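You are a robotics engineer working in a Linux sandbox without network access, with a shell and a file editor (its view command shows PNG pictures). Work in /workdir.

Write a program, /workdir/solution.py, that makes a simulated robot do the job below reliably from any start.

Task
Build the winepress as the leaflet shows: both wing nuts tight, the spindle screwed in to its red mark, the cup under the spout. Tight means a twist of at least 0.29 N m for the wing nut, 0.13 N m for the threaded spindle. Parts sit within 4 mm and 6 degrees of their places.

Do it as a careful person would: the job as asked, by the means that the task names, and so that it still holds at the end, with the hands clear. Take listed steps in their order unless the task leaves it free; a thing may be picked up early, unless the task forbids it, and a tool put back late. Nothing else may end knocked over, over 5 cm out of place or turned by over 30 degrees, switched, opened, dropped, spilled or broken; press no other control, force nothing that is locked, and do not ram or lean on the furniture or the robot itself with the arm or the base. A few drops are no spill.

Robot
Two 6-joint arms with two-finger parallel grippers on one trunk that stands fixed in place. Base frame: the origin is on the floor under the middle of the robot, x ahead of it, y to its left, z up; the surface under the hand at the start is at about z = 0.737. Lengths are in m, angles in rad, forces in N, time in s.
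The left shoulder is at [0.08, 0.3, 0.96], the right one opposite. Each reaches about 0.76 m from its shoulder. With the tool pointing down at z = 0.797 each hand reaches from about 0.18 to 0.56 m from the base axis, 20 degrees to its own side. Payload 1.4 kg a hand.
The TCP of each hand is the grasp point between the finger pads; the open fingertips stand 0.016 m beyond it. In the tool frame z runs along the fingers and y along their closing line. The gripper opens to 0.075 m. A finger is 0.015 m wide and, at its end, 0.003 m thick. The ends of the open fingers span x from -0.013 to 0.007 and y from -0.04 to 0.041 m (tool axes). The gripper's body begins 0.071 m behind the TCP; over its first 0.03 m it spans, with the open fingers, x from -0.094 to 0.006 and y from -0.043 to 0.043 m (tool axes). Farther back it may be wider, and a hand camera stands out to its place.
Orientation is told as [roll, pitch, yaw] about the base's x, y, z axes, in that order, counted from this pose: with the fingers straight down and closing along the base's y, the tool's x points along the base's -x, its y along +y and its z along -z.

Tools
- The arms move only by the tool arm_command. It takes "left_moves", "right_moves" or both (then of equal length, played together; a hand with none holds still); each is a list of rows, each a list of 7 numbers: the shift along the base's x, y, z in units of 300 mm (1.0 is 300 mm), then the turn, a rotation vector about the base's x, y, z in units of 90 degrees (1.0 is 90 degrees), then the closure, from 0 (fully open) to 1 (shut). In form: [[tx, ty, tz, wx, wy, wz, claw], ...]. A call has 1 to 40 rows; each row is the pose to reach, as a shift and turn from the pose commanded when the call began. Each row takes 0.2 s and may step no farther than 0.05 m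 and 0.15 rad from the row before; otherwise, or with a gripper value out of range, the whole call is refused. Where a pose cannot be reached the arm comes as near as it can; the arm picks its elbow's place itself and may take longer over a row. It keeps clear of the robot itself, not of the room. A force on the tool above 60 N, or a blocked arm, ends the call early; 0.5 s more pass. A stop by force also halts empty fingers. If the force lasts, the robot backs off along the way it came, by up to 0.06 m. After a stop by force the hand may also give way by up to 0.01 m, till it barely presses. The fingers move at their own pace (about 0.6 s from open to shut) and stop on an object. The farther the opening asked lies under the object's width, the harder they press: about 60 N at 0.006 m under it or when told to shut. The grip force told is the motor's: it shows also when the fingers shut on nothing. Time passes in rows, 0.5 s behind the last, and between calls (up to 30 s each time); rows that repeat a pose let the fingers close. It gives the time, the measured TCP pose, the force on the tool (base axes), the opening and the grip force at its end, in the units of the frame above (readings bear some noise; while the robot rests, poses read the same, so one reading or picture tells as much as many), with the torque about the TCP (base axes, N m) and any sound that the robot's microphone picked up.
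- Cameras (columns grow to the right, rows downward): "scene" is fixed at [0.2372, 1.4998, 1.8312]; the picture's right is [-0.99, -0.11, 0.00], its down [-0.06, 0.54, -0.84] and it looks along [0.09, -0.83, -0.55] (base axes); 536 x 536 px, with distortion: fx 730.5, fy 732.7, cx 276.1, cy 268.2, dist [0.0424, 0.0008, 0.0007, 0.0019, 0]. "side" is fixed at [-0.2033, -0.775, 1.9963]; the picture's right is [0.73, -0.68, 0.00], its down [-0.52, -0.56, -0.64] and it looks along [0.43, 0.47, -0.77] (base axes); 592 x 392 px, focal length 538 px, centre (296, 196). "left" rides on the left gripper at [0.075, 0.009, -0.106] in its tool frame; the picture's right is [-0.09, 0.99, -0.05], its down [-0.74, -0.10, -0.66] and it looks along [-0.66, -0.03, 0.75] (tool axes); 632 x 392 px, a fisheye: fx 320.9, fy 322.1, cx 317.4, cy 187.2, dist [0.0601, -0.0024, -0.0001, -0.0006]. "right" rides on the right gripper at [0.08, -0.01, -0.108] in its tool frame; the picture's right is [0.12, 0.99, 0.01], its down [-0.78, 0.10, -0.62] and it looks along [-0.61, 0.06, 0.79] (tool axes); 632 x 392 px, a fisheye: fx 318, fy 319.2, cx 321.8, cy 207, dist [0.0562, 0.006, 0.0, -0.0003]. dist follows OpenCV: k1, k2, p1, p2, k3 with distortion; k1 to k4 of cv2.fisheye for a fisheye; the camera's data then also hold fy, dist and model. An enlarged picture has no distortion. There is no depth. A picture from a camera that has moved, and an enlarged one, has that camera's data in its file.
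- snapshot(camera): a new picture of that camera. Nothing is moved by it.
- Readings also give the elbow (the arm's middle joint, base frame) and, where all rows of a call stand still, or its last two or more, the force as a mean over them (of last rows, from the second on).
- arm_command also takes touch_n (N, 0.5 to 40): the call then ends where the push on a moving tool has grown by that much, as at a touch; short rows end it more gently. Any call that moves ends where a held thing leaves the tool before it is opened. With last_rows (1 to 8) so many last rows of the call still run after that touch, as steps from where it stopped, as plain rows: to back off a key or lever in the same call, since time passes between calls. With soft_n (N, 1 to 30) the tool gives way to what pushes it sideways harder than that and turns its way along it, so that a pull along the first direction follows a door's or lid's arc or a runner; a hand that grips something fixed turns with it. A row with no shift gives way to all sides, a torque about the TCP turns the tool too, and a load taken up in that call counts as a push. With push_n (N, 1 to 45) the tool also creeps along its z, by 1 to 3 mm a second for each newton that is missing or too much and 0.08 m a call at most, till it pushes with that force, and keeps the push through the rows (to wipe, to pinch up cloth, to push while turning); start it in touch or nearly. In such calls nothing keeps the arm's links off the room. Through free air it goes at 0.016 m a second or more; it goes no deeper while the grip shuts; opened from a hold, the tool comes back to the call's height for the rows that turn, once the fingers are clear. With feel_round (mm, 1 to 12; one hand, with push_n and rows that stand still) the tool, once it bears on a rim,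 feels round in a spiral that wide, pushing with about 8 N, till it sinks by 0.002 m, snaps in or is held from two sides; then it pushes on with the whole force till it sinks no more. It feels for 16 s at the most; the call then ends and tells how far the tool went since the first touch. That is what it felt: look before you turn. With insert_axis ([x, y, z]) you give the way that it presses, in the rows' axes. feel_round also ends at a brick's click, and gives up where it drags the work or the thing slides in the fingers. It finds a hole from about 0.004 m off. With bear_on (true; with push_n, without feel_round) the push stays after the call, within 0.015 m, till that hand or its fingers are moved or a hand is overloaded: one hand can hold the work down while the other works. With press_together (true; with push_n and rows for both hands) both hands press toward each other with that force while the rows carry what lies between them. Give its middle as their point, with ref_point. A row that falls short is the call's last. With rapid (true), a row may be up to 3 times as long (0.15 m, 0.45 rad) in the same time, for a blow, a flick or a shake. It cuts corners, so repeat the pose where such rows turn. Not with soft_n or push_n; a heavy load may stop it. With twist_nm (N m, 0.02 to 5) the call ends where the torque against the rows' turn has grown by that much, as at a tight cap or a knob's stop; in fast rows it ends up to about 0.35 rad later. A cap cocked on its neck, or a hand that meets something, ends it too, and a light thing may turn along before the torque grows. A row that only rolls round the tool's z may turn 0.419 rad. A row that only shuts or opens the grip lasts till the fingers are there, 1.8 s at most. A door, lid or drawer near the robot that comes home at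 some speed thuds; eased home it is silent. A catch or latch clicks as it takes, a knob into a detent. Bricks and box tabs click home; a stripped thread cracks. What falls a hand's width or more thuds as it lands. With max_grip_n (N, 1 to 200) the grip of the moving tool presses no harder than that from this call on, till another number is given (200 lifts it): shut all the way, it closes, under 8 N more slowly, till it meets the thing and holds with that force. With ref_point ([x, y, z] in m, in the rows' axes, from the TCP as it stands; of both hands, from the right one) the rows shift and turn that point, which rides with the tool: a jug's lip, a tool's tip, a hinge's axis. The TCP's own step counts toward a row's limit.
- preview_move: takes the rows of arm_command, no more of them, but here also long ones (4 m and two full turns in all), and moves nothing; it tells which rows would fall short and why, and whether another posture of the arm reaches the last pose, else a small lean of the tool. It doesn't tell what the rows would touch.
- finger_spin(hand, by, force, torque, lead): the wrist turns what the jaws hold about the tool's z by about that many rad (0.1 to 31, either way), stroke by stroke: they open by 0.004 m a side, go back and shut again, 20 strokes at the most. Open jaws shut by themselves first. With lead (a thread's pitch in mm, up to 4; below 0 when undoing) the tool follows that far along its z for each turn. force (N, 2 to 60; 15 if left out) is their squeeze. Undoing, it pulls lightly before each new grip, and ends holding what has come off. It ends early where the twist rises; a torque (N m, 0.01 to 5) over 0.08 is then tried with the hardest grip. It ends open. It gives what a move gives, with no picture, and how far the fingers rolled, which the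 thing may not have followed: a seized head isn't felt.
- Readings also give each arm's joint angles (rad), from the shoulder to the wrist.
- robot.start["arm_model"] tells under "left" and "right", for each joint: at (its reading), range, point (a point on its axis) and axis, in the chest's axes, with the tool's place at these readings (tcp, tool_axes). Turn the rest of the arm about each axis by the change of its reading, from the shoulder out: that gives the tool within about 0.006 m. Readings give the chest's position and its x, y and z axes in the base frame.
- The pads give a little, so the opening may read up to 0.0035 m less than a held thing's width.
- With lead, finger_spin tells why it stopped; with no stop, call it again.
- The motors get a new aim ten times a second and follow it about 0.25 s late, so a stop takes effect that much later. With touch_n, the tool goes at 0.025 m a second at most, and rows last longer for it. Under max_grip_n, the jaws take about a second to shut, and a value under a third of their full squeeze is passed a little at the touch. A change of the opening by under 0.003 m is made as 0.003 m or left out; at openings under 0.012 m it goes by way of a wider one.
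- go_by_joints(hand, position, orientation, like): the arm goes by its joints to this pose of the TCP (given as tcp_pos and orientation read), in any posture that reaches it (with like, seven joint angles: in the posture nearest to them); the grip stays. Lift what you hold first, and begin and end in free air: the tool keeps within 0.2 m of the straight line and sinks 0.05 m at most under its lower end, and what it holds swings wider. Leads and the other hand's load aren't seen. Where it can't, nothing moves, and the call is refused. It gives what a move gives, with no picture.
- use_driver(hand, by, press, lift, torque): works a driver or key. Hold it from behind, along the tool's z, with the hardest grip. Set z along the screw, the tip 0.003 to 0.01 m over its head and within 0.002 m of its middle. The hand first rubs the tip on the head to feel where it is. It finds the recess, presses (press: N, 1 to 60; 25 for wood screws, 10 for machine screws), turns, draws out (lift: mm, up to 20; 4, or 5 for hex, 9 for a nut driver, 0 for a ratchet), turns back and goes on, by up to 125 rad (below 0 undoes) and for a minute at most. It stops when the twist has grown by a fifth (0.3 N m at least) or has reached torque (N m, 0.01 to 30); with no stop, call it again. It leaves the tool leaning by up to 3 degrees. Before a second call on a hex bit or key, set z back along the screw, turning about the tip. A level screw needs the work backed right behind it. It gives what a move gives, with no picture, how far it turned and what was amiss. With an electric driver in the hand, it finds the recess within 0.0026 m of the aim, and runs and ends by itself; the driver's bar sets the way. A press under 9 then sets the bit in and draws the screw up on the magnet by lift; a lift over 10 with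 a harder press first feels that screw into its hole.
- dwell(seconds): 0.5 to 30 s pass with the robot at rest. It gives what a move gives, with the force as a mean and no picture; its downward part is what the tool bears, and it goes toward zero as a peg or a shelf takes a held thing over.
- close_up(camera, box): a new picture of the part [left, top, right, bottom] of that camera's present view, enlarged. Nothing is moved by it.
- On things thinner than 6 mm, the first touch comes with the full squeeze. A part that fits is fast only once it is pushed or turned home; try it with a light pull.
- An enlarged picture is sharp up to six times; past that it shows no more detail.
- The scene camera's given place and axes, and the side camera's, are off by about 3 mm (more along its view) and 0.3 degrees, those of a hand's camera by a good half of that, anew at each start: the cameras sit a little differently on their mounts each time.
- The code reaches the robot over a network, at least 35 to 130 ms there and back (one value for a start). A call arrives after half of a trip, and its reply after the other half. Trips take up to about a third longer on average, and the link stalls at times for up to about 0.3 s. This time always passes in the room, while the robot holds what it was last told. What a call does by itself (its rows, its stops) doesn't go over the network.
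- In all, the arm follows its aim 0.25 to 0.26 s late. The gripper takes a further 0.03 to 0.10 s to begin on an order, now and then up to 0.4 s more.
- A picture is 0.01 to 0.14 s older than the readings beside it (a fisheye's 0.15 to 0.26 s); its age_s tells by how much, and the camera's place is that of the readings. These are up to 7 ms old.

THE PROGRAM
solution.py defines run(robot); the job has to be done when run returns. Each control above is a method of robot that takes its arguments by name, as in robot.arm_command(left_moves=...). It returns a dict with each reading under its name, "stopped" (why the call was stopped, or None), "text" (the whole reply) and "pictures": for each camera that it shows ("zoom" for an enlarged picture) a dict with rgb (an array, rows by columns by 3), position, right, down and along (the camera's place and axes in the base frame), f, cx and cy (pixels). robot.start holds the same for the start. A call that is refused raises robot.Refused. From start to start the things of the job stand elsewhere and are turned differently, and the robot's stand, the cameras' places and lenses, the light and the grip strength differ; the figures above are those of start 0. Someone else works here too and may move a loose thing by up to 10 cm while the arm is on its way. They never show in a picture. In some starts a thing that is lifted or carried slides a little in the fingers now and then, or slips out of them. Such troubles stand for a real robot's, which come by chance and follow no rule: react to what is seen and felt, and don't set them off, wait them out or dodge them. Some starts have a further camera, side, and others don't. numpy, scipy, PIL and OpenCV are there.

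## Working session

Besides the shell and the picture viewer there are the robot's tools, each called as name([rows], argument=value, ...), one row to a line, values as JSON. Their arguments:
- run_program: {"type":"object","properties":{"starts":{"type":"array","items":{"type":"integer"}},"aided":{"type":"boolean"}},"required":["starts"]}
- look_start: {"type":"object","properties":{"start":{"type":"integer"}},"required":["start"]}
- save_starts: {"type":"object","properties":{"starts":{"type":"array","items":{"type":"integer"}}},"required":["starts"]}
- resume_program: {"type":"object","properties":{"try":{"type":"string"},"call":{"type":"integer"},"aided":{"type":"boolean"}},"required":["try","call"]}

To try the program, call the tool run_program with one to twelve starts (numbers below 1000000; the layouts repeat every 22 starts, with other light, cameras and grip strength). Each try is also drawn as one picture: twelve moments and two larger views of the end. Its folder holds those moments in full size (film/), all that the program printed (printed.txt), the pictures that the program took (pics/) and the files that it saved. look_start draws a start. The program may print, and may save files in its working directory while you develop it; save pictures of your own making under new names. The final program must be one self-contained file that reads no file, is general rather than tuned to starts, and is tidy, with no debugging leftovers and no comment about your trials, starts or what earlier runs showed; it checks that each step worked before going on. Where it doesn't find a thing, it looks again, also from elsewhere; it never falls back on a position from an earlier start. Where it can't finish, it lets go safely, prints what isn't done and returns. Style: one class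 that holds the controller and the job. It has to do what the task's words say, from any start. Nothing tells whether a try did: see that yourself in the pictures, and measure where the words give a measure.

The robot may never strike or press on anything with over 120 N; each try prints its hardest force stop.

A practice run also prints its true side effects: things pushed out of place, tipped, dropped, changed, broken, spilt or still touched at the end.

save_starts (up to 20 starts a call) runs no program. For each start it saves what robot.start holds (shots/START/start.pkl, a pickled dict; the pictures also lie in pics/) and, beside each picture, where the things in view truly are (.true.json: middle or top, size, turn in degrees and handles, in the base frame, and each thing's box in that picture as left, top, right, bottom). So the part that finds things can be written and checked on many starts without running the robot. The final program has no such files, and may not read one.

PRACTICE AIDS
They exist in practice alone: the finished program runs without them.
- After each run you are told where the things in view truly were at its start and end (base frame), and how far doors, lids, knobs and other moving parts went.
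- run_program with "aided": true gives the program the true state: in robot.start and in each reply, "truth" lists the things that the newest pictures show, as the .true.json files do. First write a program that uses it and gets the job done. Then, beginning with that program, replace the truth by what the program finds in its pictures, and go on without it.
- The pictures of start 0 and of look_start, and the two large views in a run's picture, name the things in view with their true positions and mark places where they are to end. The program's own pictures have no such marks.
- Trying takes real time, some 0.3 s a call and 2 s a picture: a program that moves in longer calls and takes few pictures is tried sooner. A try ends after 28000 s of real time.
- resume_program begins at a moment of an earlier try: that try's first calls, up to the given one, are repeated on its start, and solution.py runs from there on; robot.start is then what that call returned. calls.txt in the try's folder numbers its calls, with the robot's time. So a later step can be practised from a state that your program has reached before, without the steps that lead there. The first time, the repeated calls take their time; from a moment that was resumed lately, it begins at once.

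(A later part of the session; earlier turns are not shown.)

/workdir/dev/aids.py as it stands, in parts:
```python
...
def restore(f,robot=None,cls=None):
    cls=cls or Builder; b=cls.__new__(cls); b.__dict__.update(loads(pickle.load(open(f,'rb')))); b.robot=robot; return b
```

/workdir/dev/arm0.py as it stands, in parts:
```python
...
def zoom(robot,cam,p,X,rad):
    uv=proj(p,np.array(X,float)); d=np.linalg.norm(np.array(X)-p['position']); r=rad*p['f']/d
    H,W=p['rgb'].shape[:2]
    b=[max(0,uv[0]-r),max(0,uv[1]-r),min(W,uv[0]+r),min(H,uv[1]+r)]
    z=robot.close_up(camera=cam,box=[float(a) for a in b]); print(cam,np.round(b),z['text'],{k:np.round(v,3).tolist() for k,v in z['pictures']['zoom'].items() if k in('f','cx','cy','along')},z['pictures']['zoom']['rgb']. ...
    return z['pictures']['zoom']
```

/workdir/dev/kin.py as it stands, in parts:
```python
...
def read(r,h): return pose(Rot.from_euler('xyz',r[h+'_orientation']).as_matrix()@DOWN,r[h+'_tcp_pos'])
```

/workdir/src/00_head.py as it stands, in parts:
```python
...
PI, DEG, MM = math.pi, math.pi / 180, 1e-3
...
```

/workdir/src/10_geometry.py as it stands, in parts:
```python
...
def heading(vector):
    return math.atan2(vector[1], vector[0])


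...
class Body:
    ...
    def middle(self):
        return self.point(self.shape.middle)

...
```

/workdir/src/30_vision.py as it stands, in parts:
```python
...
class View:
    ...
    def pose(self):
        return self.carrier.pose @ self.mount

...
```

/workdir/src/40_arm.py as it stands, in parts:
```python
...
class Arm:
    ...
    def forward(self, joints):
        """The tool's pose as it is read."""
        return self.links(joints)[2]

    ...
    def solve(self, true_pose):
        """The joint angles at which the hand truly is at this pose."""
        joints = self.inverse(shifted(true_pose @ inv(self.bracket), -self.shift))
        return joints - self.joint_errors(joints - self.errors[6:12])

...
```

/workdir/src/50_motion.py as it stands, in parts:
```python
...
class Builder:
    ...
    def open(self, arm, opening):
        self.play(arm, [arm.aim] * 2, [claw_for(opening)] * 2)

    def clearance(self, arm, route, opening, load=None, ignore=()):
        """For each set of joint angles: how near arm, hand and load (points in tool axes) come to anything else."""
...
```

```bash
cd /workdir && cat src/40_arm.py src/50_motion.py src/60_seeing.py dev/aids.py dev/build.py dev/lib.py dev/x_survey.py
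```

```text
# ---------------------------------------------------------------- one arm

TOOL_DOWN = np.diag([-1.0, 1.0, -1.0])
FULL_OPENING = 0.075


def tool_pose(at, azimuth, tilt):
    """A tool pose with a level closing line; the fingers lean from straight down toward the azimuth."""
    return pose(at, rot(azimuth * UP) @ rot([0, -tilt, 0]) @ TOOL_DOWN)


def claw_for(opening):
    return float(np.clip(1 - opening / FULL_OPENING, 0, 1))


def camera_pose(picture):
    axes = np.c_[picture["right"], picture["down"], picture["along"]]
    return pose(picture["position"], Rotation.from_matrix(axes).as_matrix())


class Arm:
    """Kinematics of an arm, and a running estimate of how its true hand differs from the readings.

    Joint angles are (swing, shoulder, elbow, wrist pitch, wrist yaw, roll) as read, signed alike for both arms.
    The errors are the joints' backlash (6), their offsets (6), their sag (3), a shift of the whole arm (3) and
    the shift and turn of the camera on its bracket (6)."""

    LEAD, UPPER, FORE, CRANK, WRIST = 0.02, 0.264, 0.2523, 0.2402, 0.074
    TOOL = np.array([0.044, 0.0, 0.1662])
    HOME = np.array([0.0, 0.47, 1.615, 1.057, 0.0, 0.0])  # here the offsets leave the TCP's place true
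    PLAY = np.array([0.0022, 0.0022, 0.0015, 0.004, 0.006, 0.006])
    MOST_TRIM = np.array([0.014] * 3 + [0.07] * 3)

    def __init__(self, name, start):
        self.name, self.side = name, 1 if name == "left" else -1
        model = start["arm_model"][name]
        self.base = np.array(start["chest position"]) + [*model["point"][0][:2], model["point"][1][2]]
        self.limits = np.delete(np.array(model["range"]), 2, 0) - np.array([0, 0, 0, 0, PI / 2, 0])[:, None]
        self.limits[0], self.limits[2, 0] = (-1.9, 1.9), self.CRANK + 0.12
        self.home = self.forward(self.HOME)
        self.home_motion = self.home[:3, :3] @ self.motions(self.HOME)[:3]
        self.errors = np.r_[np.zeros(12), 0.0015, 0.004, 0.015, np.zeros(9)]
        self.doubt = np.diag(np.r_[self.PLAY, 0.007, 0.004, 0.018, 0.06, 0.025, 0.045, 0.003, 0.004, 0.01,
                                   0.001, 0.001, 0.002, [0.0014] * 3, [0.003] * 3] ** 2)
        self.hand, self.held = Body("hand", gripper_shape(75)), None
        self.aim, self.trim, self.claw = self.reading(start), np.zeros(6), 0.0
        self.joints = self.inverse(self.aim)
        self.mount = inv(self.aim) @ camera_pose(start["pictures"][name])
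        self.update(start)

    def reading(self, reply):
        axes = Rotation.from_euler("xyz", reply[self.name + "_orientation"]).as_matrix() @ TOOL_DOWN
        return pose(reply[self.name + "_tcp_pos"], axes)

    def links(self, joints):
        """Shoulder, elbow, pitch joint and wrist centre; the wrist's axes; the tool's pose."""
        swing, shoulder, elbow, pitch, yaw, roll = joints
        out = np.array([math.cos(swing), math.sin(swing), 0])
        points = [self.base + self.LEAD * out]
        for length, angle in ((self.UPPER, shoulder), (self.FORE, shoulder + elbow - self.CRANK),
                              (self.WRIST, shoulder + elbow + pitch)):
            points.append(points[-1] + length * (math.sin(angle) * out + math.cos(angle) * UP))
        wrist = rot(swing * UP) @ rot([0, shoulder + elbow + pitch, 0])
        axes = wrist @ rot([yaw, 0, 0]) @ rot(roll * UP)
        return points, wrist, pose(points[-1] + axes @ self.TOOL, axes)

    def forward(self, joints):
        """The tool's pose as it is read."""
        return self.links(joints)[2]

    def inverse(self, tool):
        """Joint angles for a tool pose as it is read, whatever the limits; if it is too far, the elbow bends back."""
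        centre = tool[:3, 3] - tool[:3, :3] @ self.TOOL - self.base
        swing = heading(centre)
        axes = rot(-swing * UP) @ tool[:3, :3]
        lean = math.atan2(axes[0, 2], axes[2, 2]) % (2 * PI)
        out = norm(centre[:2]) - self.LEAD - self.WRIST * math.sin(lean)
        high = centre[2] - self.WRIST * math.cos(lean)
        cosine = (out ** 2 + high ** 2 - self.UPPER ** 2 - self.FORE ** 2) / (2 * self.UPPER * self.FORE)
        bend = math.acos(max(-1.0, cosine)) if cosine < 1 else 1 - cosine
        shoulder = math.atan2(out, high) - math.atan2(self.FORE * math.sin(bend), self.UPPER + self.FORE * math.cos(bend))
        return np.array([swing, shoulder, bend + self.CRANK, lean - shoulder - bend - self.CRANK,
                         -math.asin(max(-1.0, min(1.0, axes[1, 2]))), math.atan2(axes[1, 0], axes[1, 1])])

    def slack(self, joints):
        """How far the joints are from their limits; negative if the pose is out of reach."""
        return min((joints - self.limits[:, 0]).min(), (self.limits[:, 1] - joints).min())

    def levers(self, joints):
        """How much of its greatest load shoulder, elbow and wrist pitch each bear."""
        angles = np.cumsum(joints[1:4]) - [0, self.CRANK, 0]
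        lengths = [self.UPPER, self.FORE, self.WRIST + 0.04 * math.cos(joints[4])]
        return np.cumsum((lengths * np.sin(angles))[::-1])[::-1] / [0.4, 0.3, 0.11]

    def joint_errors(self, joints):
        return self.errors[:6] + self.errors[6:12] + np.r_[0, self.errors[12:15] * self.levers(joints), 0, 0]

    def place(self, joints):
        """Where the hand truly is at these joint angles."""
        return shifted(self.forward(joints + self.joint_errors(joints)), self.shift) @ self.bracket

    def solve(self, true_pose):
        """The joint angles at which the hand truly is at this pose."""
        joints = self.inverse(shifted(true_pose @ inv(self.bracket), -self.shift))
        return joints - self.joint_errors(joints - self.errors[6:12])

    def aim_for(self, true_pose):
        """The command that takes the hand to this pose."""
        return nudged(self.forward(np.clip(self.solve(true_pose), *self.limits.T)), self.trim)

    def motions(self, joints):
        """How each joint shifts and turns the hand, in the hand's axes."""
        points, wrist, tool = self.links(joints)
        axes = np.array([UP, wrist[:, 1], wrist[:, 1], wrist[:, 1], wrist[:, 0], tool[:3, 2]])
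        arms = tool[:3, 3] - np.array([self.base, *points, points[3]])
        return np.r_[tool[:3, :3].T @ np.cross(axes, arms).T, tool[:3, :3].T @ axes.T]

    def influence(self, joints):
        """How each of the errors shifts and turns the hand, in the hand's axes."""
        truly = joints + self.joint_errors(joints)
        motions, shifts = self.motions(truly), np.r_[self.forward(truly)[:3, :3].T, np.zeros((3, 3))]
        return np.c_[motions, motions - shifts @ self.home_motion, motions[:, 1:4] * self.levers(joints), shifts, np.eye(6)]

    def hand_doubt(self):
        influence = self.influence(self.joints)
        return influence @ self.doubt @ influence.T

    def believe(self, errors, doubt):
        self.errors, self.doubt = errors, (doubt + doubt.T) / 2
        self.shift = errors[15:18] + (self.home - self.forward(self.HOME + errors[6:12]))[:3, 3]
        self.bracket = nudged(np.eye(4), errors[18:])
        self.hand.local = self.place(self.joints)

    def loosen(self, kept):
        """Forgets all but a part of what is known about the backlash."""
        keep = np.r_[np.ones(6) * kept, np.ones(18)]
        fresh = np.diag((1 - keep ** 2) * np.r_[self.PLAY, np.zeros(18)] ** 2)
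        self.believe(self.errors * keep, self.doubt * np.outer(keep, keep) + fresh)

    def update(self, reply):
        """Takes in the readings of a reply."""
        self.opening, self.force = reply[self.name + "_width"], np.array(reply[self.name + "_wrist_force"])
        self.hand.shape = gripper_shape(max(0, round(self.opening / MM)))
        self.stand_at(self.reading(reply))

    def stand_at(self, read):
        before, self.read, self.joints = self.joints, read, self.inverse(read)
        self.loosen(0.97 * np.exp(-np.abs(self.joints - before) / 0.25))

    def learn(self, seen_pose, noise=0.0, left=0.0):
        """Takes in the hand's pose as seen: either a measurement and its noise, or an estimate and the doubt left."""
        doubt = self.hand_doubt() + noise
        gain = self.doubt @ self.influence(self.joints).T @ np.linalg.inv(doubt)
        self.believe(self.errors + gain @ offset(self.place(self.joints), seen_pose),
                     self.doubt - gain @ (doubt - left) @ gain.T)

    def paced(self, corners):
        """Joint angles along straight lines through the corners, a row apart, starting and ending gently."""
        fine = np.vstack([np.linspace(first, last, 7) for first, last in zip(corners, corners[1:])])
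        tools = [self.forward(joints) for joints in fine]
        steps = np.array([offset(first, last) for first, last in zip(tools, tools[1:])])
        rows = np.r_[0, np.cumsum(np.maximum(norm(steps[:, :3], axis=1) / 0.036, norm(steps[:, 3:], axis=1) / 0.125))]
        marks = np.r_[0, np.cumsum([0.5] + [1] * int(rows[-1]) + [0.5])]
        return list(np.array([np.interp(marks / marks[-1] * rows[-1], rows, column) for column in fine.T]).T)

    def balls(self, joints, opening, load=None):
        """Balls (x, y, z, radius) that fill the arm from the elbow on, the gripper, its camera and its load."""
        (_, elbow, pitch, centre), wrist, tool = self.links(joints + self.joint_errors(joints))
        stalk = np.linspace([-0.012, 0, -0.12], self.mount[:3, 3] - 0.011 * self.mount[:3, 2], 9)
        hand = np.r_[gripper_balls(round(opening / MM)), np.c_[stalk, [0.007] * 8 + [0.017]]]
        if load is not None:
            hand = np.r_[hand, np.c_[load, np.zeros(len(load))]]
        links = np.r_[np.linspace(elbow, pitch, 6), [centre - 0.06 * wrist[:, 0], (pitch + centre) / 2 - 0.04 * wrist[:, 0]]]
        middles = np.r_[carry(tool @ self.bracket, hand[:, :3]), links] + self.shift
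        return np.c_[middles, np.r_[hand[:, 3], [0.055, 0.055] + [0.042] * 6]]
# ---------------------------------------------------------------- the controller and the job

class Failed(Exception):
    """A step did not come out as it should."""


class Builder:
    """Finds the parts, moves the arms and builds the press."""

    REST = np.array([0.0, 0.0, 1.66, 1.48, 0.0, 0.0])  # high above the table, the camera looking down on it

    def __init__(self, robot):
        self.robot = robot
        self.arms = [Arm(name, robot.start) for name in ("left", "right")]
        self.press = Body("press", SHAPES["press"], pose((0.55, 0, 0.737)))
        self.table = Body("table", SHAPES["table"], parent=self.press)
        self.trunk = Body("trunk", SHAPES["trunk"], pose(robot.start["chest position"]))
        self.things, self.scale = [self.press], MM
        self.bounds = np.array([[-0.3, -0.9], [0.5, 0.9]])  # of the table top, in the press's x and y
        self.random = np.random.default_rng(0)

    # ------------------------------------------------------------ moving

    def play(self, arm, aims, claws=None, **options):
        """Commands the arm through poses, a row each. Returns the last reply."""
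        claws = [arm.claw] * len(aims) if claws is None else claws
        while len(aims):
            turns = [rotvec(aim @ inv(arm.aim)) for aim in aims[:40]]
            count = next((k + 1 for k, vector in enumerate(turns) if norm(vector) > 2.7), len(turns))
            rows = [[*(aim[:3, 3] - arm.aim[:3, 3]) / 0.3, *vector / (PI / 2), claw]
                    for aim, vector, claw in zip(aims[:count], turns, claws)]
            reply = self.robot.arm_command(**{arm.name + "_moves": np.array(rows).tolist()}, **options)
            arm.aim, arm.claw = aims[count - 1], claws[count - 1]
            arm.update(reply)
            if reply["stopped"]:
                arm.aim = arm.read.copy()
                break
            aims, claws = aims[count:], claws[count:]
        return reply

    def slide(self, arm, goal, step=0.012, **options):
        """Moves the hand straight to a pose, by about the given step a row."""
        return self.play(arm, line(arm.aim, arm.aim_for(goal), step) + [arm.aim_for(goal)], **options)

    def settle(self, arm, goal, within=1.0 * MM, tries=4):
        """Trims the command until the soft arm has really got to the pose."""
        self.slide(arm, goal)
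        for _ in range(tries):
            error = offset(arm.hand.pose, goal)
            if norm(error[:3]) + 0.03 * norm(error[3:]) < within:
                break
            arm.trim = np.clip(arm.trim + 0.7 * error, -arm.MOST_TRIM, arm.MOST_TRIM)
            self.slide(arm, goal)

    def open(self, arm, opening):
        self.play(arm, [arm.aim] * 2, [claw_for(opening)] * 2)

    def clearance(self, arm, route, opening, load=None, ignore=()):
        """For each set of joint angles: how near arm, hand and load (points in tool axes) come to anything else."""
        balls = np.array([arm.balls(joints, opening, load) for joints in route])
        points, radii = balls[..., :3].reshape(-1, 3), balls[..., 3].ravel()
        over = carry(inv(self.press.pose), points)[:, :2]
        gaps = np.minimum(over[:, 1] - self.bounds[0, 1], (self.bounds[1] + [0, 0.1] - over).min(1)) + 0.02
        for body in self.things + [self.table, self.trunk]:
            if body is not arm.held and body not in ignore:
                gaps = np.minimum(gaps, body.distance(points, radii + 0.03))
        other = self.arms[arm is self.arms[0]]
        for ball in other.balls(other.joints, other.opening):
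            if ball[3] > 0.01:
                gaps = np.minimum(gaps, norm(points - ball[:3], axis=1) - ball[3] - 0.04)
        return np.minimum((gaps - radii).reshape(len(route), -1).min(1), 0.03)

    def route(self, arm, goal):
        """Joint angles, a row apart, that lead clear of everything to the goal's."""
        ends = np.array([arm.joints, goal])
        load = None if arm.held is None else arm.held.skin(arm.held.local)
        room = self.clearance(arm, ends, arm.opening, load) - 0.003
        above = np.c_[ends[:, 0], np.tile(self.REST[1:4], (2, 1)), ends[:, 4:]]
        for attempt in range(120):
            wild = min(1.0, attempt / 25)
            vias = ends + (above - ends) * self.random.uniform(0, wild, (2, 1))
            vias[:, 1] -= self.random.uniform(0, 0.8 * wild, 2)
            vias += self.random.normal(0, 0.003 * attempt, (2, 6))
            route = arm.paced([ends[0], *np.clip(vias, *arm.limits.T), ends[1]])
            places = np.array([arm.forward(joints)[:3, 3] for joints in route])
            needed = np.min([room[end] + 0.15 * norm(places - places[end], axis=1) for end in (0, -1)], 0)
            if np.all(self.clearance(arm, route, arm.opening, load) >= np.minimum(needed, 0.025)):
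                return route
        raise Failed(f"no free way for the {arm.name} arm")

    def travel(self, arm, goal):
        """Takes the arm through free air to a pose, or to a set of joint angles."""
        joints = goal if goal.ndim == 1 else arm.solve(goal)
        if arm.slack(joints) < -0.1:
            raise Failed(f"a pose is out of the {arm.name} arm's reach")
        route = self.route(arm, np.clip(joints, *arm.limits.T))
        arm.trim = np.zeros(6)
        if self.play(arm, line(arm.aim, arm.forward(route[1]), 0.04)
                     + [arm.forward(joints) for joints in route[2:] + route[-1:]])["stopped"]:
            raise Failed(f"the {arm.name} arm was stopped on its way")

    def rest(self, arm, swing=0.3):
        """Lifts the arm out of the way, swung outward by the given angle."""
        joints = self.REST + [arm.side * swing, 0, 0, 0, 0, 0]
        if norm(joints - arm.joints) > 0.1:
            self.travel(arm, joints)
    # ------------------------------------------------------------ finding things

    @property
    def scene(self):
        return self.things + [self.table]

    def place_views(self, shots, reads):
        """Fits each of the survey's (arm, view) shots to the press on its own; returns the views that show it."""
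        press, good = self.press, []
        shown = [len(patches(view, [press], self.scene)[0]) / norm(view.eye - press.at) for _, view in shots]
        beliefs = [(arm.errors, arm.doubt, arm.read) for arm in self.arms]
        for k in list(np.argsort(shown)[::-1]) * 2:
            arm, view = shots[k]
            if view not in good:
                arm.stand_at(reads[k])
                hand, wide = view.carrier, arm.hand_doubt() + spread(7, 1)
                hand.local = arm.hand.pose
                score = align([view], [press], hand, wide, self.scene, 9)
                if score > 0.4 and matched(fit([(view, press)], [hand], [wide], self.scene, 0.012)[0]) > 0.42:
                    good.append(view)
                    arm.learn(hand.local, spread(6, 0.7))
        for arm, (errors, doubt, read) in zip(self.arms, beliefs):
            arm.believe(errors, doubt)
            arm.stand_at(read)
        return good

    def register(self, shots):
        """Finds the press in the survey's shots, and with it the table, the kit's size and the arms' errors."""
        views = [view for _, view in shots]
        hands = [view.carrier for view in views]
        reads = [hand.local for hand in hands]
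        chart = Chart(views, self.table.at[2], [])
        chart.open = np.all(np.abs(chart.places[..., :2] - [0.52, 0]) < [0.25, 0.33], -1)
        for _, guess in chart.guesses("press", 0, MM, 8):
            self.press.local = guess
            for hand, read in zip(hands, reads):
                hand.local = read
            good = self.place_views(shots, reads)
            if len(good) >= len(views) / 2:
                break
            self.note("no press at", guess[:3, 3], len(good))
        else:
            raise Failed("the press was not found")
        joints = [arm.inverse(read) for (arm, _), read in zip(shots, reads)]
        priors = [(arm.errors.copy(), arm.doubt.copy()) for arm in self.arms]
        for reach in (0.006, 0.005, 0.003):
            rows = [np.vstack([owner.influence(angles)[:, 6:] * (owner is arm) for (owner, _), angles in zip(shots, joints)])
                    for arm in self.arms]
            doubt = block_diag(*[spread(1.2, 0.3)] * len(views)) + sum(
                some @ prior[6:, 6:] @ some.T for some, (_, prior) in zip(rows, priors))
            back = sum(some @ (mean - arm.errors)[6:] for some, (mean, _), arm in zip(rows, priors, self.arms))
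            believed = [arm.place(angles) for (arm, _), angles in zip(shots, joints)]
            outlines, _ = fit([(view, self.press) for view in good], [self.press] + hands,
                              [spread(30, [0.03, 0.03, 5]), doubt], self.scene, reach,
                              [self.press.local] + believed, np.r_[np.zeros(6), back, 0], 0.05, [self.press])
            seen = np.concatenate([offset(start, hand.local) for start, hand in zip(believed, hands)]) - back
            for arm, some, (mean, prior) in zip(self.arms, rows, priors):
                gain = prior[:, 6:] @ some.T @ np.linalg.inv(doubt + block_diag(*[spread(1, 0.2)] * len(views)))
                arm.believe(mean + gain @ seen, prior - 0.99 * gain @ some @ prior[6:])
        self.scale = self.press.scale
        self.note("press", len(good), self.press.at.round(3).tolist(), round(self.scale / MM, 3))

    def best_views(self, views, body, count=3):
        """The views that show most of a body from nearest by."""
        shown = [len(Outline(view, body, view.sees(self.scene + [body]), 150)) / norm(view.eye - body.middle) for view in views]
        return [views[k] for k in np.argsort(shown)[::-1][:count] if shown[k] > 0.3 * max(shown)]

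    def find(self, name, views, chart):
        """Looks for a part in the open cells of a chart; returns how well the best guess fits, and the part."""
        results = [(0.0, None)]
        guesses = [guess for tipped in TIPPED.get(name, [0]) for guess in chart.guesses(name, tipped, self.scale, 6)]
        for _, guess in sorted(guesses, key=lambda guess: -guess[0])[:8]:
            part = Body(name, SHAPES[name], guess, scale=self.scale)
            near, scene = self.best_views(views, part), self.scene + [part]
            colours = align(near, [part], part, level_spread(part, 5, min(25, 0.6 / part.radius)), scene, 5)
            if colours > max(0.3, results[0][0] - 0.7):
                outlines, _ = fit([(view, part) for view in near], [part], [level_spread(part, 4, 8)], scene, 0.005)
                results.append((colours + matched(outlines), part))
                results.sort(key=lambda result: -result[0])
            if results[0][0] > 1.3:
                break
        self.note(name, *[round(r[0], 2) for r in results[:-1] if r is results[0] or norm(r[1].at - results[0][1].at) > 0.03][:2], end="; ")
        return results[0]

    def chart(self, views):
        """A chart of the table top within reach, less the things that are known."""
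        chart = Chart(views, self.table.at[2], self.things)
        places = carry(inv(self.press.pose), chart.places)[..., :2]
        chart.erase(np.any((places < self.bounds[0]) | (places > self.bounds[1]), -1))
        chart.open &= np.min([norm((chart.places - arm.base)[..., :2], axis=-1) for arm in self.arms], 0) < 0.82
        for thing in self.things:
            chart.erase(chart.under(thing, 0.004))
        return chart

    def take_stock(self, views):
        """Finds the table top and all that lies on it."""
        top = carry(inv(self.press.pose), Chart(views, self.table.at[2], self.things).top())[:, :2]
        (front, right), (back, left) = np.percentile(top, [0.2, 99.8], axis=0)
        self.bounds = np.array([[front, min(right, -left)], [back, max(left, -right)]])
        self.table.shape = Shape([box("green", *self.bounds.T / MM, (-30, 0))])
        for names in (["leaflet", "full rack", "foot ring", "top ring", "beam", "plate"], ["block", "cup", "wing nut", "wing nut", "spindle"]):
            chart = self.chart(views)
            for name in names:
                score, part = self.find(name, views, chart)
                if part:
                    self.things.append(part)
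                    chart.erase(chart.under(part, 0.008))
import pickle, json, time, sys, os, glob as _g
from PIL import Image
np.set_printoptions(precision=2,suppress=True,linewidth=170)
def draw(view,outlines,sc=1):
    im=cv2.resize(view.picture['rgb'],None,fx=sc,fy=sc,interpolation=cv2.INTER_CUBIC)
    for o in outlines:
        if o.view is not view or not len(o): continue
        uv=(view.project(o.body.point(o.local))+0.5)*sc-0.5
        for k,u in enumerate(uv):
            c=(255,255,0) if o.match is None else ((0,255,255) if o.match[k]>0.4 else (255,0,255))
            if np.abs(u).max()<9000: cv2.circle(im,(int(u[0]*16),int(u[1]*16)),6,c,-1,cv2.LINE_AA,4)
    return im
def tile(ims,nc,f='/workdir/tmp/m1.png'):
    H=max(i.shape[0] for i in ims); W=max(i.shape[1] for i in ims); nr=(len(ims)+nc-1)//nc
    o=np.zeros((H*nr,W*nc,3),np.uint8)
    for k,im in enumerate(ims): o[(k//nc)*H:(k//nc)*H+im.shape[0],(k%nc)*W:(k%nc)*W+im.shape[1]]=im
    Image.fromarray(o).save(f)
def truth(i):
    seen={}
    for f in _g.glob(f'/workdir/shots/{i}/pics/*.true.json'):
        for t in json.load(open(f))['things']: seen[(t['name'],tuple(t['centre']))]=t
    return list(seen.values())
def tw(t): return np.r_[t[:3]/MM,t[3:]/DEG].round(1)
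Builder.note=lambda s,*a,**k: print(*a,flush=True,**k)
class Fake:
    def __init__(s,start): s.start=start
def survey_of(i):
    log=pickle.load(open(sorted(_g.glob(f'/workdir/runs/00[89]_start{i}/survey.pkl'))[-1],'rb'))
    b=Builder(Fake(log['start'])); A={a.name:a for a in b.arms}
    return b,[(A[n],View(p,Body('h',gripper_shape(4),read),A[n].mount)) for n,read,p in log['shots']],log
def true_scale(i):
    t={x['name']:x for x in truth(i)}
    return t['cross beam']['size'][0]/0.216, t['slotted foot ring']['foot_top_z'][0]
NAMES={'slotted foot ring':'foot ring','beech stave':'stave','grooved top ring':'top ring','pressing plate':'plate','cross beam':'beam','juice cup':'cup','wing nut':'wing nut'}
def true_world(i):
    sc,z=true_scale(i); out=[]
    for t in truth(i):
        n=NAMES[t['name']]
        if n!='wing nut': out.append(Body(n,SHAPES[n],pose((*t['centre'][:2],z+(n=='stave')*0.006*sc))@turn(z=t['yaw']*DEG),scale=sc*MM))
    return out
import io
class _P(pickle.Pickler):
    def persistent_id(s,o):
        if isinstance(o,Shape):
            return next((('S',n) for n,x in SHAPES.items() if x is o),None)
        if isinstance(o,type) and o.__name__ in('Body','Arm','Shape','Solid','View','Grasp','Outline','Plan'): return ('C',o.__name__)
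class _U(pickle.Unpickler):
    def persistent_load(s,k): return SHAPES[k[1]] if k[0]=='S' else globals()[k[1]]
def dumps(o): f=io.BytesIO(); _P(f).dump(o); return f.getvalue()
def loads(d): return _U(io.BytesIO(d)).load()
def dump(b): return dumps({k:v for k,v in b.__dict__.items() if k!='robot'})
def restore(f,robot=None,cls=None):
    cls=cls or Builder; b=cls.__new__(cls); b.__dict__.update(loads(pickle.load(open(f,'rb')))); b.robot=robot; return b
"""build.py [experiment.py] [NAME=VALUE ...] -> /workdir/solution.py"""
import sys
exec(open('/workdir/dev/lib.py').read().split('_p=')[0])
text=source()
for a in sys.argv[1:]:
    if a==sys.argv[1]: text+='\n'+open('/workdir/dev/aids.py').read()
    text+='\n'+(a if '=' in a else open(a).read())+'\n'
compile(text,'solution.py','exec'); open('/workdir/solution.py','w').write(text); print(len(text.splitlines()),'lines')
import glob as _g, pickle, json, time, sys, os
def source():
    out=''
    for f in sorted(_g.glob('/workdir/src/[0-9]*.py')):
        t=open(f).read().rstrip('\n')+'\n'
        out+=('' if not out else '\n' if t.startswith('    ') else '\n\n')+t
    return out
_p=f'/workdir/tmp/all_{os.getpid()%8}.py'; open(_p,'w').write(source()); exec(compile(source(),_p,'exec'))
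exec(compile(open('/workdir/dev/aids.py').read(),'/workdir/dev/aids.py','exec'))
def run(robot):
    b=Builder(robot); log={'start':robot.start,'shots':[],'fixed':[]}
    for arm in b.arms:
        arm.claw=0.95; b.slide(arm,shifted(arm.hand.pose,0.07*UP),0.03); b.rest(arm,0.4)
    for arm in b.arms:
        for q in ((0.4,0,1.66),(-0.15,0,1.66),(-0.75,0.1,1.45),(-0.5,0.65,0.7),(0.15,0.65,0.75)):
            b.travel(arm,np.array([arm.side*q[0],q[1],q[2],1.48,0,0]))
            log['shots'].append((arm.name,arm.read.copy(),robot.snapshot(camera=arm.name)['pictures'][arm.name]))
        b.rest(arm)
    for cam in ('scene','side'):
        if cam in robot.start['pictures']:
            p=robot.start['pictures'][cam]; v=View(p,Body('c',None,camera_pose(p)),np.eye(4))
            uv=v.project(np.array([(x,y,0.78) for x in (0.28,0.85) for y in (-0.6,0.5)]))
            box=np.r_[np.maximum(uv.min(0),0),np.minimum(uv.max(0),v.size)]
            log['fixed'].append(robot.close_up(camera=cam,box=box.tolist())['pictures']['zoom'])
    pickle.dump(log,open('survey.pkl','wb'))
```

View /workdir/start0/pics/000_side.png

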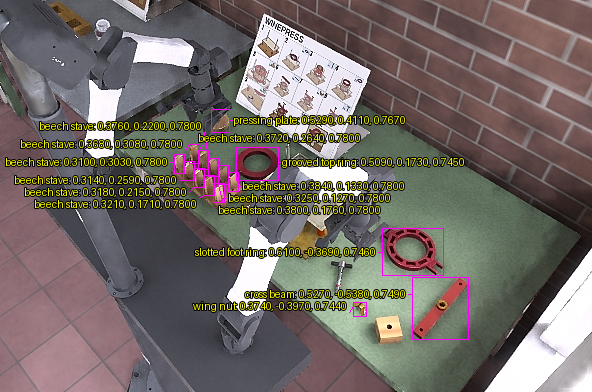

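```bash
cd /workdir && ls runs runs/008_start0 runs/008_start0/pics tmp && cat tmp/tile.py && cat tmp/both.sh dev/t2.py && cat shots/0/pics/*side*.true.json | head -c 3500
```

```text
runs:
002_start1
004_start4
005_start4
006_start4
007_start0
008_start0
008_start3
009_start1
009_start10
009_start11
009_start12
009_start13
009_start2
009_start4
009_start5
009_start6
009_start7
009_start8
009_start9

runs/008_start0:
calls.txt
film
film.png
pics
printed.txt
solution.py
survey.pkl

runs/008_start0/pics:
000_left.json
000_left.png
000_right.json
000_right.png
000_scene.json
000_scene.png
000_side.json
000_side.png
007_left.json
007_left.png
009_left.json
009_left.png
012_left.json
012_left.png
014_left.json
014_left.png
016_left.json
016_left.png
020_right.json
020_right.png
022_right.json
022_right.png
025_right.json
025_right.png
027_right.json
027_right.png
029_right.json
029_right.png
032_zoom.json
032_zoom.png
033_zoom.json
033_zoom.png

tmp:
all_0.py
all_1.py
all_2.py
all_3.py
all_4.py
all_5.py
all_6.py
all_7.py
both.sh
err0.pkl
err1.pkl
err10.pkl
err11.pkl
err12.pkl
err13.pkl
err2.pkl
err3.pkl
err4.pkl
err5.pkl
err6.pkl
err7.pkl
err8.pkl
m1.png
m2.png
mont.py
o1.txt
o2.txt
prof
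s0.png
s1.png
s10.png
s11.png
s12.png
s13.png
s2.png
s3.png
s4.png
s5.png
s6.png
s7.png
s8.png
s9.png
tile.py
import sys, numpy as np
from PIL import Image
out=sys.argv[1]; nc=int(sys.argv[2]); sc=float(sys.argv[3])
ims=[Image.open(f).convert('RGB') for f in sys.argv[4:]]
ims=[np.array(i.resize((int(i.width*sc),int(i.height*sc)),Image.LANCZOS)) for i in ims]
H=max(i.shape[0] for i in ims); W=max(i.shape[1] for i in ims)
nr=(len(ims)+nc-1)//nc
o=np.zeros((H*nr,W*nc,3),np.uint8)
for k,im in enumerate(ims): o[(k//nc)*H:(k//nc)*H+im.shape[0],(k%nc)*W:(k%nc)*W+im.shape[1]]=im
Image.fromarray(o).save(out)
export OMP_NUM_THREADS=1 OPENBLAS_NUM_THREADS=1
cd /workdir; (python3 $1 $2 > tmp/o1.txt 2>&1 & python3 $1 $3 > tmp/o2.txt 2>&1; wait); cat tmp/o1.txt tmp/o2.txt | sed 's/  */ /g; s/\. / /g'
exec(open('/workdir/dev/lib.py').read())
for i in map(int,sys.argv[1:]):
    b,shots,log=survey_of(i); t=time.time(); print('==',i,np.round(true_scale(i),3).tolist()); b.register(shots); t1=time.time(); V=[v for _,v in shots]
    b.take_stock(V); print(); err=[]
    T=truth(i); st=np.mean([x['centre'] for x in T if 'stave' in x['name']],0)
    for n,c in [(NAMES[x['name']],x['centre']) for x in T if 'stave' not in x['name']]+[('full rack',st)]:
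        err.append(f"{n[:4]} {min([norm((p.middle-c)[:2]) for p in b.things if p.name==n]+[.999])*1e3:.0f}")
    print('err',*err,f'{t1-t:.0f}+{time.time()-t1:.0f}s')
    tile([draw(v,[Outline(v,p,v.sees(b.scene)) for p in b.things]) for v in V[1:2]+V[3:5]+V[6:7]+V[8:]],3,f'/workdir/tmp/s{i}.png')
    b.robot=None; pickle.dump(dump(b),open(f'/workdir/state/survey{i}.pkl','wb'))
{"time_s": 0.0, "things": [{"name": "slotted foot ring", "centre": [0.61, -0.369, 0.746], "size": [0.198, 0.135, 0.018], "yaw": -87.0, "tilt": 0, "foot_top_z": [0.737, 0.755], "box": [382, 228, 443, 275]}, {"name": "beech stave", "centre": [0.31, 0.303, 0.78], "size": [0.025, 0.01, 0.073], "yaw": -175.0, "tilt": 0, "foot_top_z": [0.743, 0.817], "box": [174, 154, 184, 173]}, {"name": "beech stave", "centre": [0.314, 0.259, 0.78], "size": [0.025, 0.01, 0.073], "yaw": -175.0, "tilt": 0, "foot_top_z": [0.743, 0.817], "box": [183, 161, 194, 180]}, {"name": "beech stave", "centre": [0.318, 0.215, 0.78], "size": [0.025, 0.01, 0.073], "yaw": -175.0, "tilt": 0, "foot_top_z": [0.743, 0.817], "box": [193, 168, 204, 187]}, {"name": "beech stave", "centre": [0.321, 0.171, 0.78], "size": [0.025, 0.01, 0.073], "yaw": -175.0, "tilt": 0, "foot_top_z": [0.743, 0.817], "box": [203, 175, 214, 195]}, {"name": "beech stave", "centre": [0.325, 0.127, 0.78], "size": [0.025, 0.01, 0.073], "yaw": -175.0, "tilt": 0, "foot_top_z": [0.743, 0.817], "box": [213, 183, 224, 202]}, {"name": "beech stave", "centre": [0.368, 0.308, 0.78], "size": [0.025, 0.01, 0.073], "yaw": -175.0, "tilt": 0, "foot_top_z": [0.743, 0.817], "box": [189, 144, 199, 163]}, {"name": "beech stave", "centre": [0.372, 0.264, 0.78], "size": [0.025, 0.01, 0.073], "yaw": -175.0, "tilt": 0, "foot_top_z": [0.743, 0.817], "box": [198, 150, 208, 169]}, {"name": "beech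 stave", "centre": [0.376, 0.22, 0.78], "size": [0.025, 0.01, 0.073], "yaw": -174.0, "tilt": 0, "foot_top_z": [0.743, 0.817], "box": [208, 158, 218, 176]}, {"name": "beech stave", "centre": [0.38, 0.176, 0.78], "size": [0.025, 0.01, 0.073], "yaw": -178.0, "tilt": 0, "foot_top_z": [0.743, 0.817], "box": [218, 165, 228, 184]}, {"name": "beech stave", "centre": [0.384, 0.133, 0.78], "size": [0.025, 0.01, 0.073], "yaw": -175.0, "tilt": 0, "foot_top_z": [0.743, 0.817], "box": [228, 172, 238, 191]}, {"name": "grooved top ring", "centre": [0.509, 0.173, 0.745], "size": [0.134, 0.134, 0.016], "yaw": 171.0, "tilt": 0, "foot_top_z": [0.737, 0.753], "box": [236, 147, 278, 180]}, {"name": "pressing plate", "centre": [0.529, 0.411, 0.767], "size": [0.086, 0.086, 0.059], "yaw": 93.0, "tilt": 0, "foot_top_z": [0.737, 0.796], "box": [211, 109, 229, 132]}, {"name": "cross beam", "centre": [0.527, -0.538, 0.749], "size": [0.211, 0.027, 0.023], "yaw": -176.0, "tilt": 0, "foot_top_z": [0.737, 0.761], "box": [412, 277, 468, 339]}, {"name": "juice cup", "centre": [0.664, -0.101, 0.758], "size": [0.051, 0.051, 0.041], "yaw": 17.0, "tilt": 0, "foot_top_z": [0.737, 0.779]}, {"name": "wing nut", "centre": [0.374, -0.397, 0.744], "size": [0.041, 0.018, 0.022], "yaw": -101.0, "tilt": 115, "foot_top_z": [0.731, 0.756], "box": [353, 302, 366, 316]}]}
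```

View /workdir/tmp/s0.png

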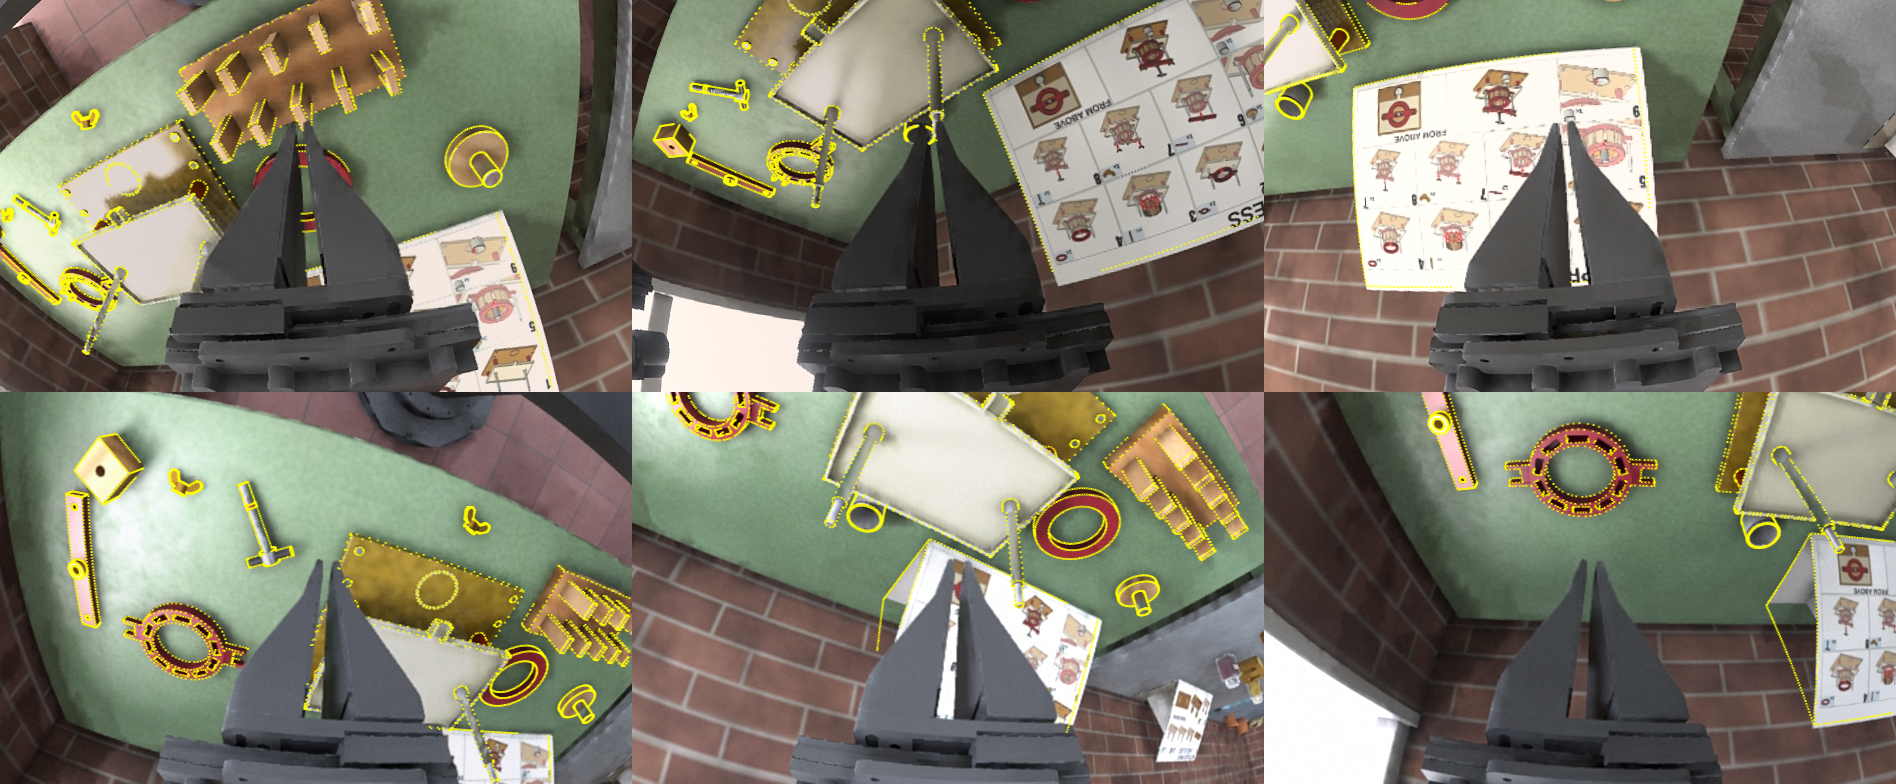

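```bash
cd /workdir && cat runs/008_start0/pics/032_zoom.json; echo; ls runs/00[4-7]*/pics/*zoom.png | head -40 | tr '\n' ' '; cat > tmp/q.py <<'E'
exec(open('/workdir/dev/lib.py').read())
import glob
print({Image.open(f).size for f in glob.glob('runs/*/pics/*zoom.png')})
b=restore('state/survey0.pkl'); a=b.arms[0]; print(a.limits.T, a.base); print((a.forward(b.REST)@a.mount))
t=time.time()
for k in range(200): q=a.solve(a.hand.pose)
print((time.time()-t)/200); t=time.time(); b.clearance(a,[q]*200,0.03); print((time.time()-t)/200)
for i in range(14):
    b=restore(f'state/survey{i}.pkl'); print(i,' '.join(f"{p.name[:4]}({p.middle[0]:.2f},{p.middle[1]:.2f},{heading(p.pose[:3,0])/DEG:.0f})".replace('0.','.') for p in b.things if p.name not in('leaflet','block')))
E
python3 tmp/q.py
```

```text
{"position": [0.2372, 1.4998, 1.8312], "right": [-0.9939, -0.11, 0.0], "down": [-0.0601, 0.5427, -0.8378], "along": [0.0921, -0.8327, -0.5461], "f": 1267.7, "cx": 434.0, "cy": 196.8, "age_s": 0.024}
runs/005_start4/pics/003_zoom.png runs/005_start4/pics/004_zoom.png runs/005_start4/pics/007_zoom.png runs/005_start4/pics/008_zoom.png runs/005_start4/pics/012_zoom.png runs/005_start4/pics/013_zoom.png runs/005_start4/pics/014_zoom.png runs/005_start4/pics/015_zoom.png runs/005_start4/pics/016_zoom.png runs/005_start4/pics/017_zoom.png runs/005_start4/pics/018_zoom.png runs/005_start4/pics/019_zoom.png runs/005_start4/pics/020_zoom.png runs/005_start4/pics/021_zoom.png runs/005_start4/pics/022_zoom.png runs/005_start4/pics/023_zoom.png runs/005_start4/pics/024_zoom.png runs/005_start4/pics/025_zoom.png runs/005_start4/pics/026_zoom.png runs/005_start4/pics/027_zoom.png runs/005_start4/pics/028_zoom.png runs/005_start4/pics/029_zoom.png runs/005_start4/pics/030_zoom.png runs/005_start4/pics/031_zoom.png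 runs/005_start4/pics/034_zoom.png runs/005_start4/pics/038_zoom.png runs/005_start4/pics/041_zoom.png runs/005_start4/pics/044_zoom.png runs/005_start4/pics/048_zoom.png runs/005_start4/pics/051_zoom.png {(536, 536), (592, 392), (632, 632)}
[[-1.9  -1.54  0.36 -1.54 -1.54 -2.06]
 [ 1.9   2.06  3.05  1.54  1.54  2.06]] [0.06 0.3  0.96]
[[ 0.09  0.74  0.66  0.21]
 [ 0.99 -0.1  -0.03  0.31]
 [ 0.05  0.66 -0.75  1.13]
 [ 0.    0.    0.    1.  ]]
4.347801208496094e-05
0.0003520667552947998
0 pres(.49,-.06,3) full(.34,.22,5) foot(.61,-.37,-87) top (.51,.17,-7) beam(.52,-.54,4) plat(.53,.41,5) cup(.66,-.10,-1) wing(.30,-.06,-109) wing(.37,-.40,-102) spin(.39,-.30,125)
1 pres(.56,.01,-6) full(.46,.30,-8) foot(.76,-.25,-5) top (.68,.22,7) beam(.44,-.16,-16) plat(.71,.40,11) cup(.38,-.08,-2) wing(.40,.05,30) wing(.50,-.46,-121) spin(.38,-.29,144)
2 pres(.55,-.07,-7) full(.44,.24,-10) foot(.72,.15,-56) top (.73,-.37,-13) beam(.37,-.29,-91) plat(.63,.36,3) cup(.35,-.03,-1) wing(.47,-.35,-118) wing(.39,.03,-117) spin(.70,-.37,106)
3 pres(.58,-.10,0) full(.44,.16,-4) foot(.62,.14,35) top (.76,-.31,-10) beam(.51,-.38,-86) plat(.55,.36,-3) cup(.59,-.28,4) wing(.39,-.56,-117) wing(.65,-.52,134) spin(.59,.14,136)
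4 pres(.57,-.01,5) full(.44,.34,16) foot(.78,-.20,56) top (.63,.23,6) beam(.57,-.29,-75) plat(.60,.38,-10) cup(.42,-.22,5) wing(.59,-.49,-140) wing(.38,-.06,-23) spin(.48,-.32,-147)
5 pres(.51,.00,-0) full(.49,.27,14) foot(.64,.25,-71) top (.58,-.24,7) beam(.61,-.38,18) plat(.58,.48,-8) cup(.33,-.10,2) wing(.33,-.24,103) wing(.32,.06,-149) spin(.34,-.44,-103)
6 pres(.56,-.07,3) full(.43,.27,-8) foot(.75,-.34,43) top (.60,.19,6) beam(.55,-.55,-65) plat(.61,.42,1) cup(.40,-.05,-2) wing(.39,-.15,-147) wing(.44,-.27,1) spin(.68,.16,40)
7 pres(.52,.12,5) full(.42,.42,9) foot(.70,-.13,-64) top (.65,.41,8) beam(.48,-.14,80) plat(.42,.67,-9) cup(.37,.05,2) wing(.35,-.07,-16) wing(.40,-.24,-25) spin(.53,-.35,-87)
8 pres(.56,.02,3) full(.43,.34,-3) foot(.75,-.34,-94) top (.71,.28,8) beam(.53,-.21,4) plat(.60,.45,-8) cup(.39,.02,-0) wing(.47,-.47,-131) wing(.45,-.17,-92) spin(.48,-.32,-129)
9 pres(.53,.00,6) full(.39,.28,16) foot(.78,-.18,-36) top (.59,.23,9) beam(.50,-.30,-91) plat(.55,.50,-8) cup(.35,.04,-10) wing(.66,-.42,118) wing(.38,-.10,32) spin(.37,-.30,-102)
10 pres(.58,.00,-3) full(.49,.29,22) foot(.75,.20,-0) top (.73,-.25,7) beam(.57,-.26,-91) plat(.73,.39,-9) cup(.46,-.17,1) wing(.41,.00,-49) wing(.53,-.46,27) spin(.41,-.28,120)
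11 pres(.50,-.08,4) full(.37,.22,6) foot(.68,-.27,14) top (.59,.19,5) beam(.61,-.48,14) plat(.51,.40,-10) cup(.31,.00,3) wing(.33,-.21,79) wing(.35,-.11,-82) spin(.40,-.41,-179)
12 pres(.42,-.04,1) full(.29,.29,-17) foot(.53,.19,-36) top (.66,-.17,-7) beam(.43,-.28,-53) plat(.48,.38,2) cup(.28,-.17,2) wing(.59,-.38,-177) wing(.25,-.39,87) spin(.36,-.50,-4)
13 pres(.48,-.04,-3) full(.37,.21,0) foot(.66,-.25,41) top (.60,.19,-8) beam(.46,-.33,65) plat(.55,.37,2) cup(.30,-.00,2) wing(.31,-.23,-16) wing(.36,-.35,-72) spin(.40,-.52,85)
```

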